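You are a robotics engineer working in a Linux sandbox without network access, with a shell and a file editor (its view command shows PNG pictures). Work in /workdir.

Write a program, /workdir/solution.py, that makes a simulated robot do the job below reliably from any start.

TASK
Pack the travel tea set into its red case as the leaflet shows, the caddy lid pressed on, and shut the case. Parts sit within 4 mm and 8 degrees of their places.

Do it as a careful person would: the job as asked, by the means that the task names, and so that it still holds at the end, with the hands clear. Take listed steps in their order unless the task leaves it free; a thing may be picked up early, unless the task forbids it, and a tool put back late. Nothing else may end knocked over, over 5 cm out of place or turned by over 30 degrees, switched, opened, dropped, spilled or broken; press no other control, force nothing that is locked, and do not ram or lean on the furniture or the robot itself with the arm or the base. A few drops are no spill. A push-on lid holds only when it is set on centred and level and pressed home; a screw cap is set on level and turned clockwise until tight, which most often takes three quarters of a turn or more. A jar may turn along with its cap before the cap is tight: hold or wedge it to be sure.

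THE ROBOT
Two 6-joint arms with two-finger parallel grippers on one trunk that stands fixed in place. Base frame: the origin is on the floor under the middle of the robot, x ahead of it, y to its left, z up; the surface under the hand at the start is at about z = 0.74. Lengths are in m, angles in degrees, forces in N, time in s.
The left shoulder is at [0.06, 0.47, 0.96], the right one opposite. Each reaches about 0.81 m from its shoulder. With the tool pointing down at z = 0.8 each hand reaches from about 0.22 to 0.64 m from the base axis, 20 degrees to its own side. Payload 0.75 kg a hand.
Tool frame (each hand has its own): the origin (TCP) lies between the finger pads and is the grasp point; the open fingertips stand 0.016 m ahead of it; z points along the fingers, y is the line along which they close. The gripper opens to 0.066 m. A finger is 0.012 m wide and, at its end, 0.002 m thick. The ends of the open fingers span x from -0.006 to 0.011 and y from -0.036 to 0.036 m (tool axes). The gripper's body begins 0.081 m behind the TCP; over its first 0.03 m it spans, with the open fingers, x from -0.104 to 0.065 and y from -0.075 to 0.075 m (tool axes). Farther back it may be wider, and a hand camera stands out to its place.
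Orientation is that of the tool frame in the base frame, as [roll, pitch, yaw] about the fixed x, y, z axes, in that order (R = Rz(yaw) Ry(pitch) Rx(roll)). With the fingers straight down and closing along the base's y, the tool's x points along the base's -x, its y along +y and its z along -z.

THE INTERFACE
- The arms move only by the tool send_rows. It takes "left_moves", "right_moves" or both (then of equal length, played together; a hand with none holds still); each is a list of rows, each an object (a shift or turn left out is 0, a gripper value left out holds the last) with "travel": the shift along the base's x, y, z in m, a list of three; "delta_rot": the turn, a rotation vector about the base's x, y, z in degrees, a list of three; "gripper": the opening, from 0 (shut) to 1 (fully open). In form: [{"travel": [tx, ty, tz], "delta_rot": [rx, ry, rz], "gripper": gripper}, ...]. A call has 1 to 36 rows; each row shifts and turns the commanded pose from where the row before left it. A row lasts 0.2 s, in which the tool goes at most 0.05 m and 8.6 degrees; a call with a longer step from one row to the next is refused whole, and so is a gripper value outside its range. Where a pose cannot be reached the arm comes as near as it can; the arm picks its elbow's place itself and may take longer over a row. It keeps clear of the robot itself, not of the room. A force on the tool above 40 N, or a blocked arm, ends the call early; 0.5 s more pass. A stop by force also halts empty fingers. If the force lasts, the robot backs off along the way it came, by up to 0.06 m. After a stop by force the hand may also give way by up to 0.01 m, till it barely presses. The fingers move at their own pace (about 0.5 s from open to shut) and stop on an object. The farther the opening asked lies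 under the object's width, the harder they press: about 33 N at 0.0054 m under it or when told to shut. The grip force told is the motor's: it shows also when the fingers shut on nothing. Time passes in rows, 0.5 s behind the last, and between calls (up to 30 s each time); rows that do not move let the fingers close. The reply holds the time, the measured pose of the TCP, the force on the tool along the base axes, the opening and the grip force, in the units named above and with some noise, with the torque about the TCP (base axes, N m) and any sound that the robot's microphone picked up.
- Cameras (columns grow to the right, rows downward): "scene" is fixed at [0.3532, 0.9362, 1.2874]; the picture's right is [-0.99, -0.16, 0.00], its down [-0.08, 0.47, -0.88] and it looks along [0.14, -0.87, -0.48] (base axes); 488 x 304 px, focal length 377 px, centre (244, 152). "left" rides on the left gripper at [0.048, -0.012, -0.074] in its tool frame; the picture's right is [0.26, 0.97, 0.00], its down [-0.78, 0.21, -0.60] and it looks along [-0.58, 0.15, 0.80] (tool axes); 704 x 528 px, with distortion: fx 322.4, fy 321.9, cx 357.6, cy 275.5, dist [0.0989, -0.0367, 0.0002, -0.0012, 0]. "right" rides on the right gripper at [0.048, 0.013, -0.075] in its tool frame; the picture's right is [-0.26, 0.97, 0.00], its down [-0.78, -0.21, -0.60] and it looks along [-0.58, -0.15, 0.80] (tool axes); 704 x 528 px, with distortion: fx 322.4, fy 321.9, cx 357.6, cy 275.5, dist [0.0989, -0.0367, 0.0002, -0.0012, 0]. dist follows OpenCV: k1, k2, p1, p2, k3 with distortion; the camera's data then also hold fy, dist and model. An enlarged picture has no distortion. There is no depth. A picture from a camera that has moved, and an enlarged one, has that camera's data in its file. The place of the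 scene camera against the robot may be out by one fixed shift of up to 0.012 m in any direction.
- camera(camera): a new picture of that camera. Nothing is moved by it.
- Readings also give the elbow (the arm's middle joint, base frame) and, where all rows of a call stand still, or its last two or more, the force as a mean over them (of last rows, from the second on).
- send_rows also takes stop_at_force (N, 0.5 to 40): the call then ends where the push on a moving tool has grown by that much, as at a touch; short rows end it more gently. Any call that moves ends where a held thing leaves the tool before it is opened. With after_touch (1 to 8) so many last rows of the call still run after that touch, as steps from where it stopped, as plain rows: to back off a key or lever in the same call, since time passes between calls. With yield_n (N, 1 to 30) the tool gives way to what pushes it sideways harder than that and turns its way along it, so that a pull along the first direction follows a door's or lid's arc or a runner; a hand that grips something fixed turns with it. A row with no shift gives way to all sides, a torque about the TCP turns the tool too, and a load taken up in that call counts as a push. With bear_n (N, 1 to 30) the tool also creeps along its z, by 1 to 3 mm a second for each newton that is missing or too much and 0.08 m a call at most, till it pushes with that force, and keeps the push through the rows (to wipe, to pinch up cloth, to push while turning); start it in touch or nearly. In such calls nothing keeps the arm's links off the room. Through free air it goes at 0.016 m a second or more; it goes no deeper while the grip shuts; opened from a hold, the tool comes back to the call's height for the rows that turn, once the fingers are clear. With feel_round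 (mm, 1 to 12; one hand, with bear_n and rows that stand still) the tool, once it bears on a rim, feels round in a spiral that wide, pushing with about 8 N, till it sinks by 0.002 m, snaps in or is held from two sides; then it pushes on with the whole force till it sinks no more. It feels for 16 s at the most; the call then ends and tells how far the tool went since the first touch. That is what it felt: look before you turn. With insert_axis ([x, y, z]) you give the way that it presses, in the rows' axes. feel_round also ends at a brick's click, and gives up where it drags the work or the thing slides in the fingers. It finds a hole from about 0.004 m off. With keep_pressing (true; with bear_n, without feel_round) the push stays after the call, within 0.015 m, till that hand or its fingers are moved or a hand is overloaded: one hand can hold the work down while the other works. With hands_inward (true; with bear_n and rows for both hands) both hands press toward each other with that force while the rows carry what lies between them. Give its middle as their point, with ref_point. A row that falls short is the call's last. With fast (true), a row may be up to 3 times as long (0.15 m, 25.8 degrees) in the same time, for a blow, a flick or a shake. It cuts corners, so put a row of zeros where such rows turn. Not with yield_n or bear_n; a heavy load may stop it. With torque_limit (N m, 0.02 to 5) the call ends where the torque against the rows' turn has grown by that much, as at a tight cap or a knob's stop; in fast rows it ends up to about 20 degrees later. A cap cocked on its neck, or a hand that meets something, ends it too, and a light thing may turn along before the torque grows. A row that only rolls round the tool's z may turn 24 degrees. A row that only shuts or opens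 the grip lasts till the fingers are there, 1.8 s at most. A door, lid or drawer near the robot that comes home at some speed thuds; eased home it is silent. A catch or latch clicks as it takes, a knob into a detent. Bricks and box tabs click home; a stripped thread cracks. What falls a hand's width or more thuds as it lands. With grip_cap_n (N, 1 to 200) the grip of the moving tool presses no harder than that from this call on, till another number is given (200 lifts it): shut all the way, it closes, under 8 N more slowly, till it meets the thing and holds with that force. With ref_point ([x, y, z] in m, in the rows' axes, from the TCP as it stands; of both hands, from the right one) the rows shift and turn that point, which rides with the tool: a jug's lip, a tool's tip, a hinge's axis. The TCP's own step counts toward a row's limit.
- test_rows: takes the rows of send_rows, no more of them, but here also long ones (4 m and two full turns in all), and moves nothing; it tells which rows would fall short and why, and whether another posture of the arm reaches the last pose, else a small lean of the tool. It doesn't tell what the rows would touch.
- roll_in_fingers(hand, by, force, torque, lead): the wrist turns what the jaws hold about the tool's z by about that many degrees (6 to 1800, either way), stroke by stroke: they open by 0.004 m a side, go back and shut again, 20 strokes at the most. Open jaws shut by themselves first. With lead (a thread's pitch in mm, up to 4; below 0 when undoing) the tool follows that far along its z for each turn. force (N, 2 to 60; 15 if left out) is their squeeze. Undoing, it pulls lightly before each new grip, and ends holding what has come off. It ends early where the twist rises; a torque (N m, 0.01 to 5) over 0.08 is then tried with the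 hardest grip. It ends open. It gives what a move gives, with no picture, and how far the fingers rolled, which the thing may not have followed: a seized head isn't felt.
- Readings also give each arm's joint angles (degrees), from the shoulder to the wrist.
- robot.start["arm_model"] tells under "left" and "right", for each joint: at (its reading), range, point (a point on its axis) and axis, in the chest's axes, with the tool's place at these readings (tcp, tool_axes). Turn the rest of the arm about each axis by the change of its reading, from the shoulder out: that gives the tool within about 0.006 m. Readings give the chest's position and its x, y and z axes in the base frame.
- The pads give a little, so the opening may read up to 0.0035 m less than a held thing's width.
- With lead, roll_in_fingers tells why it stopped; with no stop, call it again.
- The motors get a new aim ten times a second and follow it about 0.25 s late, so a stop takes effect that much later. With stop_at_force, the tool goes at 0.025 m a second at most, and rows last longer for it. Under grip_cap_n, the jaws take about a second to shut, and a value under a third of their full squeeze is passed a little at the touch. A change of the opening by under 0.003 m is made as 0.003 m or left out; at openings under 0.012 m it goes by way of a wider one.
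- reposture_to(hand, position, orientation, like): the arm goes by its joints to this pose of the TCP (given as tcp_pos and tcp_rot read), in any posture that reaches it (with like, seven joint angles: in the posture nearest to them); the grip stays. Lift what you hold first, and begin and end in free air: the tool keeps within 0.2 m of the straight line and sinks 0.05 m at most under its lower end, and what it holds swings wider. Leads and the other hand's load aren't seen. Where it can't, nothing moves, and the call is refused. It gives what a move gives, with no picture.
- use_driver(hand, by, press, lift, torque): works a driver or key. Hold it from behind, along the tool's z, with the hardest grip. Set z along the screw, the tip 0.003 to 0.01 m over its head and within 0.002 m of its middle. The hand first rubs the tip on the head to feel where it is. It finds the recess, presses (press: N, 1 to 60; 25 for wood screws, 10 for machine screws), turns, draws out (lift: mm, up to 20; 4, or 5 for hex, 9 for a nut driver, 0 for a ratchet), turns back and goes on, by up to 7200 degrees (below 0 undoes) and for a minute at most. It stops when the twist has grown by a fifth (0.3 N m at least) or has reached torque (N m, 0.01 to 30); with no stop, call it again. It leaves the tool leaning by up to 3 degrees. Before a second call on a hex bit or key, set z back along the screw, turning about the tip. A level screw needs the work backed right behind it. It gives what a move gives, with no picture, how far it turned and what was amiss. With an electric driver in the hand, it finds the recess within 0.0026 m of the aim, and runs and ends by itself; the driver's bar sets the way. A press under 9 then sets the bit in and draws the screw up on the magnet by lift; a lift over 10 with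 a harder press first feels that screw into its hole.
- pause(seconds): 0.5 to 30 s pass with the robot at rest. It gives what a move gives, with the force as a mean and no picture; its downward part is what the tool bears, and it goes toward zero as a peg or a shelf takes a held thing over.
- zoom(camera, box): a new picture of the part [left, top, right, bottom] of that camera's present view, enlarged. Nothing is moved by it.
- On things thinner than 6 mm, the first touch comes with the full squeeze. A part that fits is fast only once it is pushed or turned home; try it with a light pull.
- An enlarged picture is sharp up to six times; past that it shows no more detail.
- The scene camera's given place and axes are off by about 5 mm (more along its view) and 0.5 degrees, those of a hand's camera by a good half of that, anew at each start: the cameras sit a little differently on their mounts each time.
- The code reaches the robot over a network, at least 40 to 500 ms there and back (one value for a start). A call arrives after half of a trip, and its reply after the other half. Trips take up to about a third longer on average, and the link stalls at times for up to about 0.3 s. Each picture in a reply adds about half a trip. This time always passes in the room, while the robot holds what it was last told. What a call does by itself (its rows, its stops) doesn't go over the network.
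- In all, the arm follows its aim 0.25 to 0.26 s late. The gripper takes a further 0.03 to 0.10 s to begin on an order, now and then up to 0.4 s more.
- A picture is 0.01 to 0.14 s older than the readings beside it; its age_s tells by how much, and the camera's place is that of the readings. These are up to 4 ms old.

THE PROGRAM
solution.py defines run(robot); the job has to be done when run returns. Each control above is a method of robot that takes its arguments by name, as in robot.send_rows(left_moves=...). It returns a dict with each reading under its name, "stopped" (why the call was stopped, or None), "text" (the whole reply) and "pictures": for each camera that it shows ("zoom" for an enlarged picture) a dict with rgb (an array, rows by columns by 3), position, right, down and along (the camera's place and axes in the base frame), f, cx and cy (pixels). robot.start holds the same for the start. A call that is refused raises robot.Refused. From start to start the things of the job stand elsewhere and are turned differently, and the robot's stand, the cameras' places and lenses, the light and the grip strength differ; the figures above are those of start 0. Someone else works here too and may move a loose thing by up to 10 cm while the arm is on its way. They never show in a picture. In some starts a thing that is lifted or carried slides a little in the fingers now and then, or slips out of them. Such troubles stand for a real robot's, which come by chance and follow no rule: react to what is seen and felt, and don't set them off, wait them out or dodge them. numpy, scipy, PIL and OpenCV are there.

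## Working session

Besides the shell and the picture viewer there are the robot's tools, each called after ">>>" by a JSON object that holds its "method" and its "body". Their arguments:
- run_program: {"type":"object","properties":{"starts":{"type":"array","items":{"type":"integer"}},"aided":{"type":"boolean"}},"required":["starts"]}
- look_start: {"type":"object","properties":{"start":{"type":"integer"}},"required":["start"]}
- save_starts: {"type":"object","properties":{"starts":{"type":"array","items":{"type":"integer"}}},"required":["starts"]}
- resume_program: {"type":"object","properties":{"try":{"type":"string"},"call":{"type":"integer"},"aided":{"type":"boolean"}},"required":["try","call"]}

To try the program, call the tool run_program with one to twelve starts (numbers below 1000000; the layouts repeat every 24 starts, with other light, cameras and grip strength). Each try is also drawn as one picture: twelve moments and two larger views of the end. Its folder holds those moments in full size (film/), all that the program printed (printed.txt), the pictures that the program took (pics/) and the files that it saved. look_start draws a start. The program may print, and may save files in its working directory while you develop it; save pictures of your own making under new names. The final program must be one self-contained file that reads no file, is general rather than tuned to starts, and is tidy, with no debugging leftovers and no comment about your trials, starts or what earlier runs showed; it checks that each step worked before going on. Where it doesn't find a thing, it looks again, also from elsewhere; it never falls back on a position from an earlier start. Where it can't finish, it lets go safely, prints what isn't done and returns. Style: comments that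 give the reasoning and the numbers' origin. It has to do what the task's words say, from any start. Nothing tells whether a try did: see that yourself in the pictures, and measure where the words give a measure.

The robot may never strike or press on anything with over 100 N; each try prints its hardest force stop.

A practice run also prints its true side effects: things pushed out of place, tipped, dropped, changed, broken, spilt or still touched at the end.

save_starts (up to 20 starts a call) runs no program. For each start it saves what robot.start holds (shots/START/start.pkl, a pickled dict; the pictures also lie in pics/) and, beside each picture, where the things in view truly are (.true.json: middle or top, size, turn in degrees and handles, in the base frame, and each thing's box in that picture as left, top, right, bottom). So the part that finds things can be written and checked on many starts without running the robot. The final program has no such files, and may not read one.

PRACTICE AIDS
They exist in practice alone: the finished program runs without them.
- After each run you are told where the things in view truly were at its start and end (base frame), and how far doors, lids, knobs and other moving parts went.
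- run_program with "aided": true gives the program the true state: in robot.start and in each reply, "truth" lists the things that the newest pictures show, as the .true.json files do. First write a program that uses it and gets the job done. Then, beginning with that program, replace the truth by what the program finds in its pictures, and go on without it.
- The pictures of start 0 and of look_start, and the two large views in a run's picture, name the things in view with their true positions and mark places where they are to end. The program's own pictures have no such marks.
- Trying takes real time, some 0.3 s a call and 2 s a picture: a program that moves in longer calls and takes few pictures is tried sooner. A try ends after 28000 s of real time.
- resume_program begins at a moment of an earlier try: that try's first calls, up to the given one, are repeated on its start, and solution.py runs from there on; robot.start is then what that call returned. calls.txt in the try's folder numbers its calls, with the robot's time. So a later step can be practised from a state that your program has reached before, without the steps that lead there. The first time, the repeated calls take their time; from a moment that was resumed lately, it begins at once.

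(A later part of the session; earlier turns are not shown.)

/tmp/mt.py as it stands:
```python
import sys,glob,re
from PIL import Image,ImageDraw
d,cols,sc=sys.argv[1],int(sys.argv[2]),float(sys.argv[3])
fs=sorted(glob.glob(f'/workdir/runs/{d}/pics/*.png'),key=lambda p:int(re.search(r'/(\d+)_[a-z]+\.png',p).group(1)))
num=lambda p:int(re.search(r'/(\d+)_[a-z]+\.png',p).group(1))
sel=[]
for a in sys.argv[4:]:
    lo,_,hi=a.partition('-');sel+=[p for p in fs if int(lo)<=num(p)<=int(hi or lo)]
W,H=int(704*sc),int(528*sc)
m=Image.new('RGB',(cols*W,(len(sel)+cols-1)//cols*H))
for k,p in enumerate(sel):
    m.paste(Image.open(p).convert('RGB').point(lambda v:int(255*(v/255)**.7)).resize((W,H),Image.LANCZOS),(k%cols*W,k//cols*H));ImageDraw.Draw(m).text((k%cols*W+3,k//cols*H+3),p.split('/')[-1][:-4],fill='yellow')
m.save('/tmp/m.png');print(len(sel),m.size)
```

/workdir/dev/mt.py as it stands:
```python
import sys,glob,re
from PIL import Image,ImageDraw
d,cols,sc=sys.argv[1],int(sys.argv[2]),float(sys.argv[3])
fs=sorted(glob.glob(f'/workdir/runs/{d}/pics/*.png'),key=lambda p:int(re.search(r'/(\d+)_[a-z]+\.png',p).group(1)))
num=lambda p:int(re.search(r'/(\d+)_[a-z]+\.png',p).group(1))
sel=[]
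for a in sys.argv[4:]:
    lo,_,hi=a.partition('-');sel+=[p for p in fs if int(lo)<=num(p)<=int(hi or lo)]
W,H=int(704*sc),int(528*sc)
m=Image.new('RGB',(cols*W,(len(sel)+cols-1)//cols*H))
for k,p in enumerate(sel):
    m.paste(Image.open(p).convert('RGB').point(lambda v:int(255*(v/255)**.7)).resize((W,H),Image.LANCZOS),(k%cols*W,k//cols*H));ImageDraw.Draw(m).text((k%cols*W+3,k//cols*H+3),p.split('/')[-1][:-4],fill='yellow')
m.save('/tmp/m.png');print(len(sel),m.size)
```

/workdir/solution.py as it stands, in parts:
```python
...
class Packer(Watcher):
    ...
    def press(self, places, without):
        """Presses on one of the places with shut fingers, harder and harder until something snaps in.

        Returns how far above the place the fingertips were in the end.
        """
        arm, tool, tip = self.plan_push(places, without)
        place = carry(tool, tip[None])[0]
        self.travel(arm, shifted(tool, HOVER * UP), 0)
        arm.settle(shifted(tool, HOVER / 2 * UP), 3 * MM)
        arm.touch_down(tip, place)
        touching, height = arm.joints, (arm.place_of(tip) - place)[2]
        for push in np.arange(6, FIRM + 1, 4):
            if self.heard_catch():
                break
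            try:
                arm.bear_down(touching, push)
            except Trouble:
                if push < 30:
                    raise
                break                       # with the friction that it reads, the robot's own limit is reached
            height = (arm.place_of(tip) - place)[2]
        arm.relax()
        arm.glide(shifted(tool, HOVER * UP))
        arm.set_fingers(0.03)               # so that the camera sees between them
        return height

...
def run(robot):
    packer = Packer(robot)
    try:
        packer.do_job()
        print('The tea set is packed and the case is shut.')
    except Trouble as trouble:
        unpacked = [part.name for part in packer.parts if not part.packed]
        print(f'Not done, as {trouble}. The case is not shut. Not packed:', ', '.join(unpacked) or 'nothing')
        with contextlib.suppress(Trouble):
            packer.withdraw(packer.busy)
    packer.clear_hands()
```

View /tmp/stop.png

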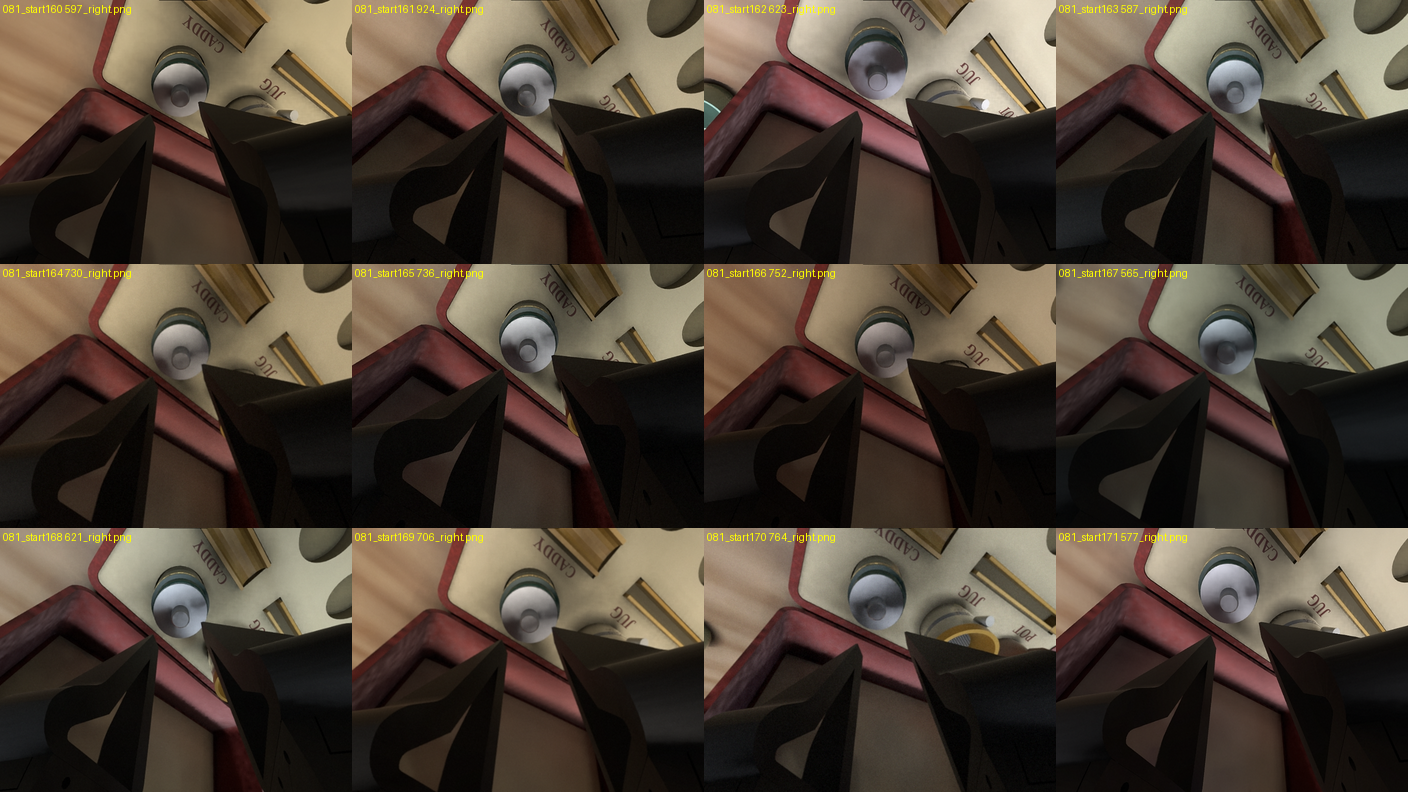

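View /tmp/last.png

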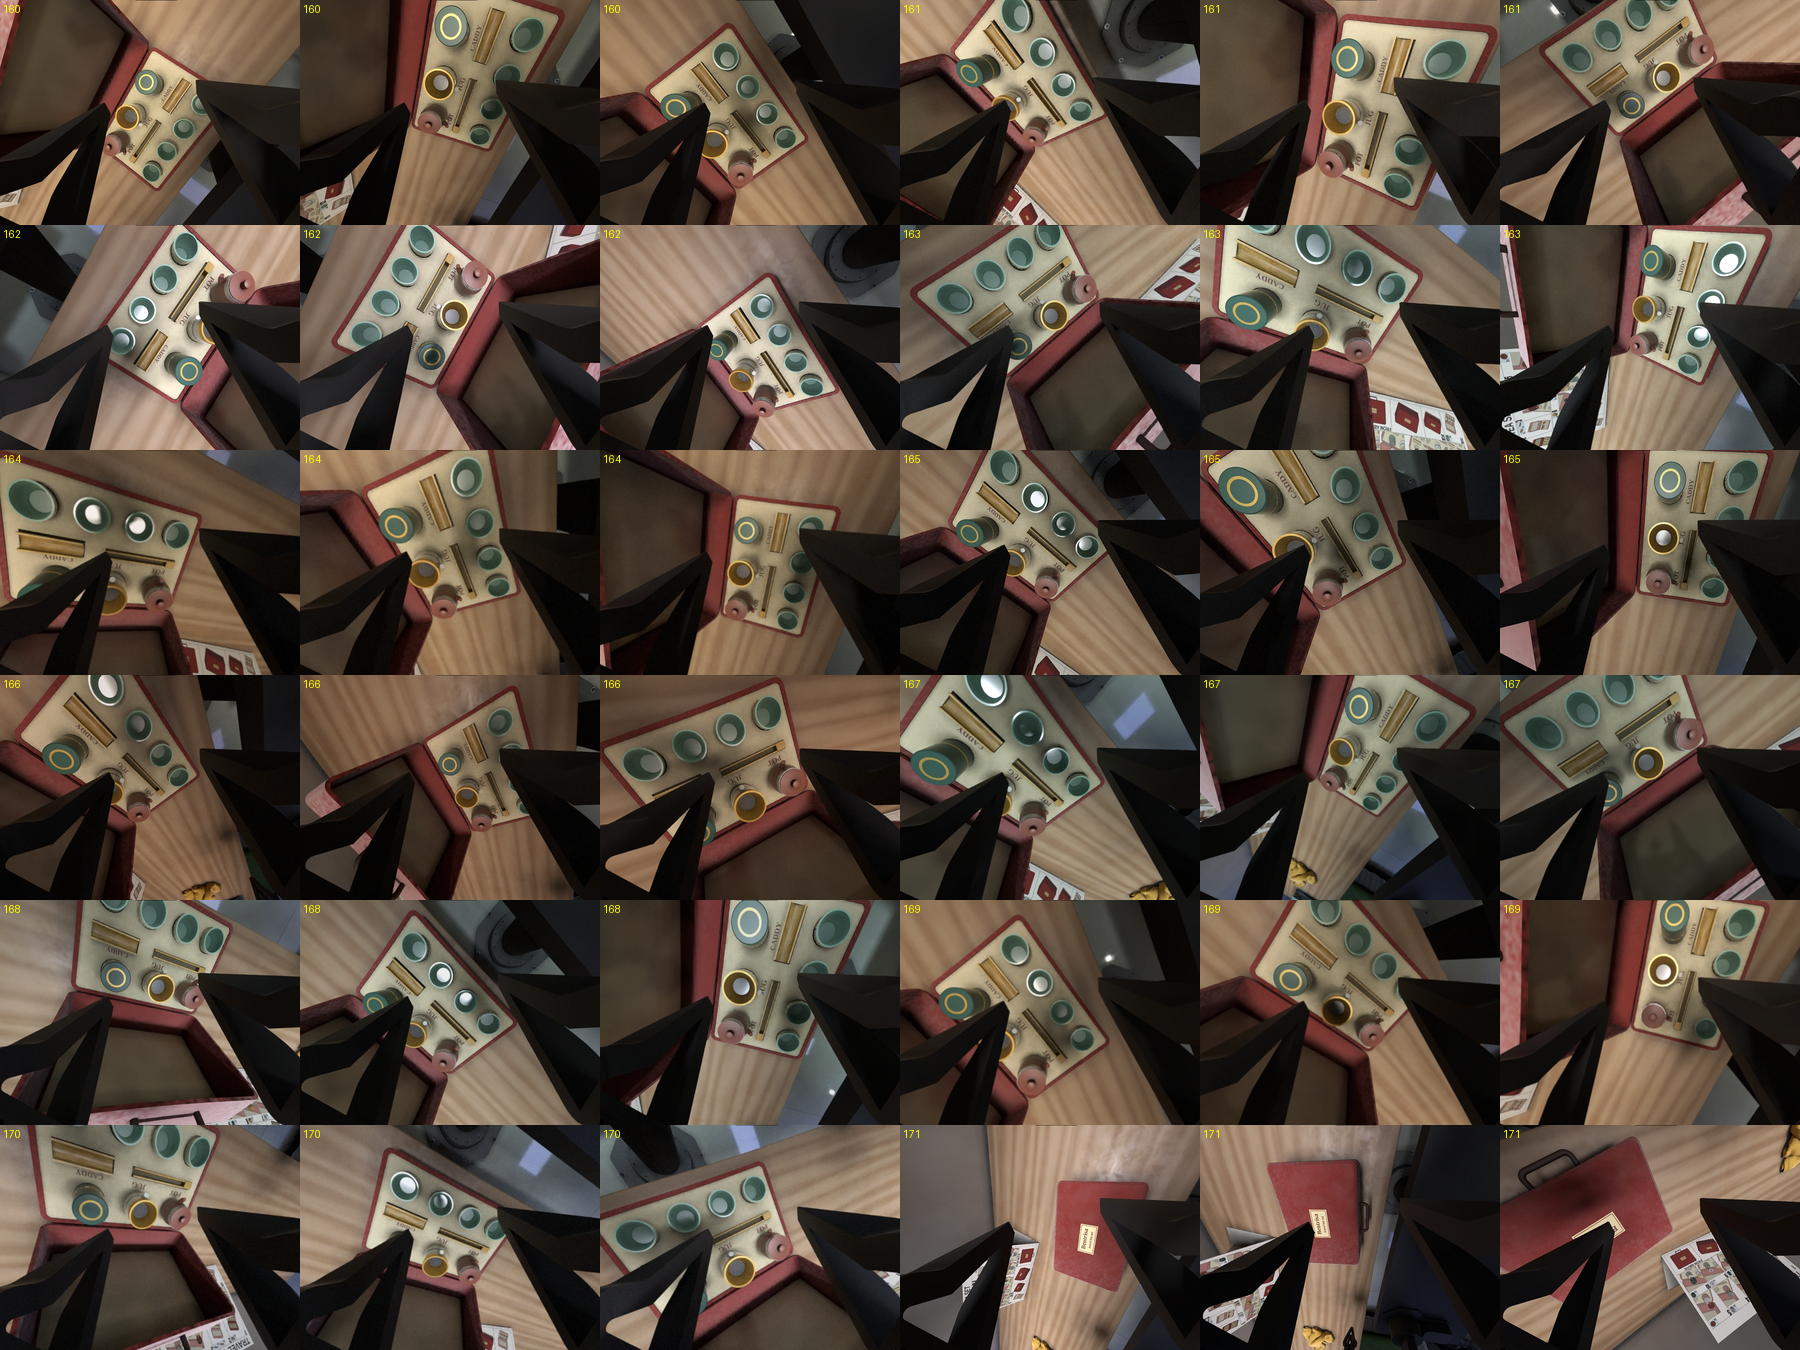

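```bash
cd /workdir && for d in runs/079_start* runs/081_start*; do echo "== ${d#runs/} $(md5sum < $d/solution.py | cut -c1-6): $(sed -e 's/; the commanded pose.*//' -e 's/Trouble: //' -e 's/stopped in row [0-9]* ([a-z ]*): //' -e 's/The tea set is packed and the case is shut./OK/' $d/printed.txt | tr '\n' '|')"; done
ls runs/081_start171/pics/*.png | sed 's/.*\///' | sort -n | tail -7 | tr '\n' ' '
n=$(ls runs/081_start171/pics/*.png | sed 's/.*\///; s/_.*//' | sort -n | tail -6 | head -3 | tr '\n' ' '); python3 dev/mt.py 081_start171 3 0.6 $n
grep -n -E "#DEV|open\(|pickle|truth|np\.load|imwrite|\.save\(|start [0-9]|trial|earlier run" solution.py; grep -n -E "^(import|from) " solution.py; python3 -m py_compile solution.py && echo compiles; rm -rf __pycache__
```

```text
== 079_start172 5c892e: OK|
== 079_start173 5c892e: OK|
== 079_start174 5c892e: the tongs does not go into its seat|the stopper is not where it was|OK|
== 079_start175 5c892e: OK|
== 079_start176 5c892e: the right arm: the held thing left the tool|the jug is not where it was|the right arm: the force on the tool passed its limit at 40 N (the readings are from after the stop)|OK|
== 079_start177 5c892e: the tongs is not where it was|the stopper does not come to sit in its place|OK|
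== 079_start178 5c892e: OK|
== 079_start179 5c892e: the caddy is not where it was|OK|
== 079_start180 5c892e: OK|
== 079_start181 5c892e: the left arm: the held thing left the tool|OK|
== 079_start182 5c892e: the caddy is not where it was|the teapot is not where it was|OK|
== 079_start183 5c892e: the left arm: the force on the tool passed its limit at 40 N (the readings are from after the stop)|OK|
== 081_start160 5c892e: OK|
== 081_start161 5c892e: the left arm: the held thing left the tool|the basket is not where it was|OK|
== 081_start162 5c892e: OK|
== 081_start163 5c892e: OK|
== 081_start164 5c892e: the right arm: the held thing left the tool|the caddy is not where it was|OK|
== 081_start165 5c892e: the caddy lid is not where it was|OK|
== 081_start166 5c892e: the left arm: the held thing left the tool|the jug is not where it was|the jug is not where it was|the right arm: the held thing left the tool|OK|
== 081_start167 5c892e: OK|
== 081_start168 5c892e: OK|
== 081_start169 5c892e: OK|
== 081_start170 5c892e: the caddy is not where it was|OK|
== 081_start171 5c892e: the right arm: the held thing left the tool|OK|
775_right.png 777_right.png 779_right.png 781_right.png 807_right.png 809_right.png 811_right.png 3 (1266, 316)
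10:import contextlib
11:import copy
12:import functools
14:import cv2
15:import numpy as np
16:from scipy.optimize import least_squares
17:from scipy.sparse.csgraph import dijkstra
18:from scipy.spatial import cKDTree
19:from scipy.spatial.transform import Rotation
compiles
```

View /tmp/m.png

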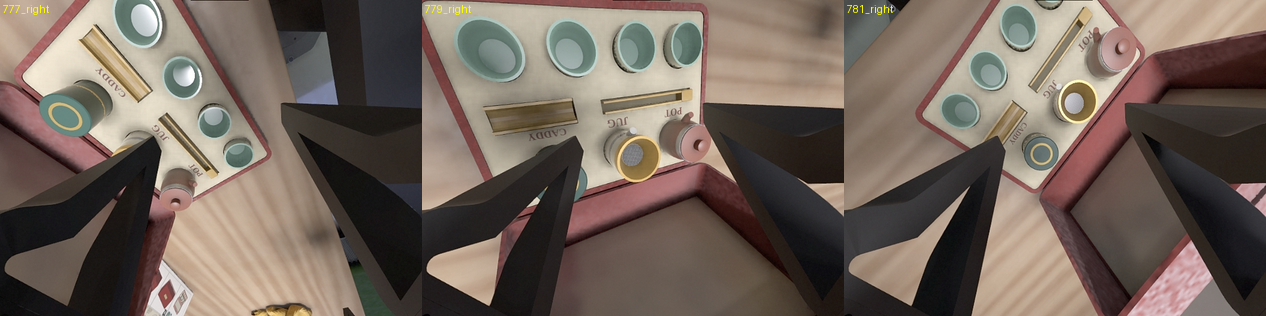

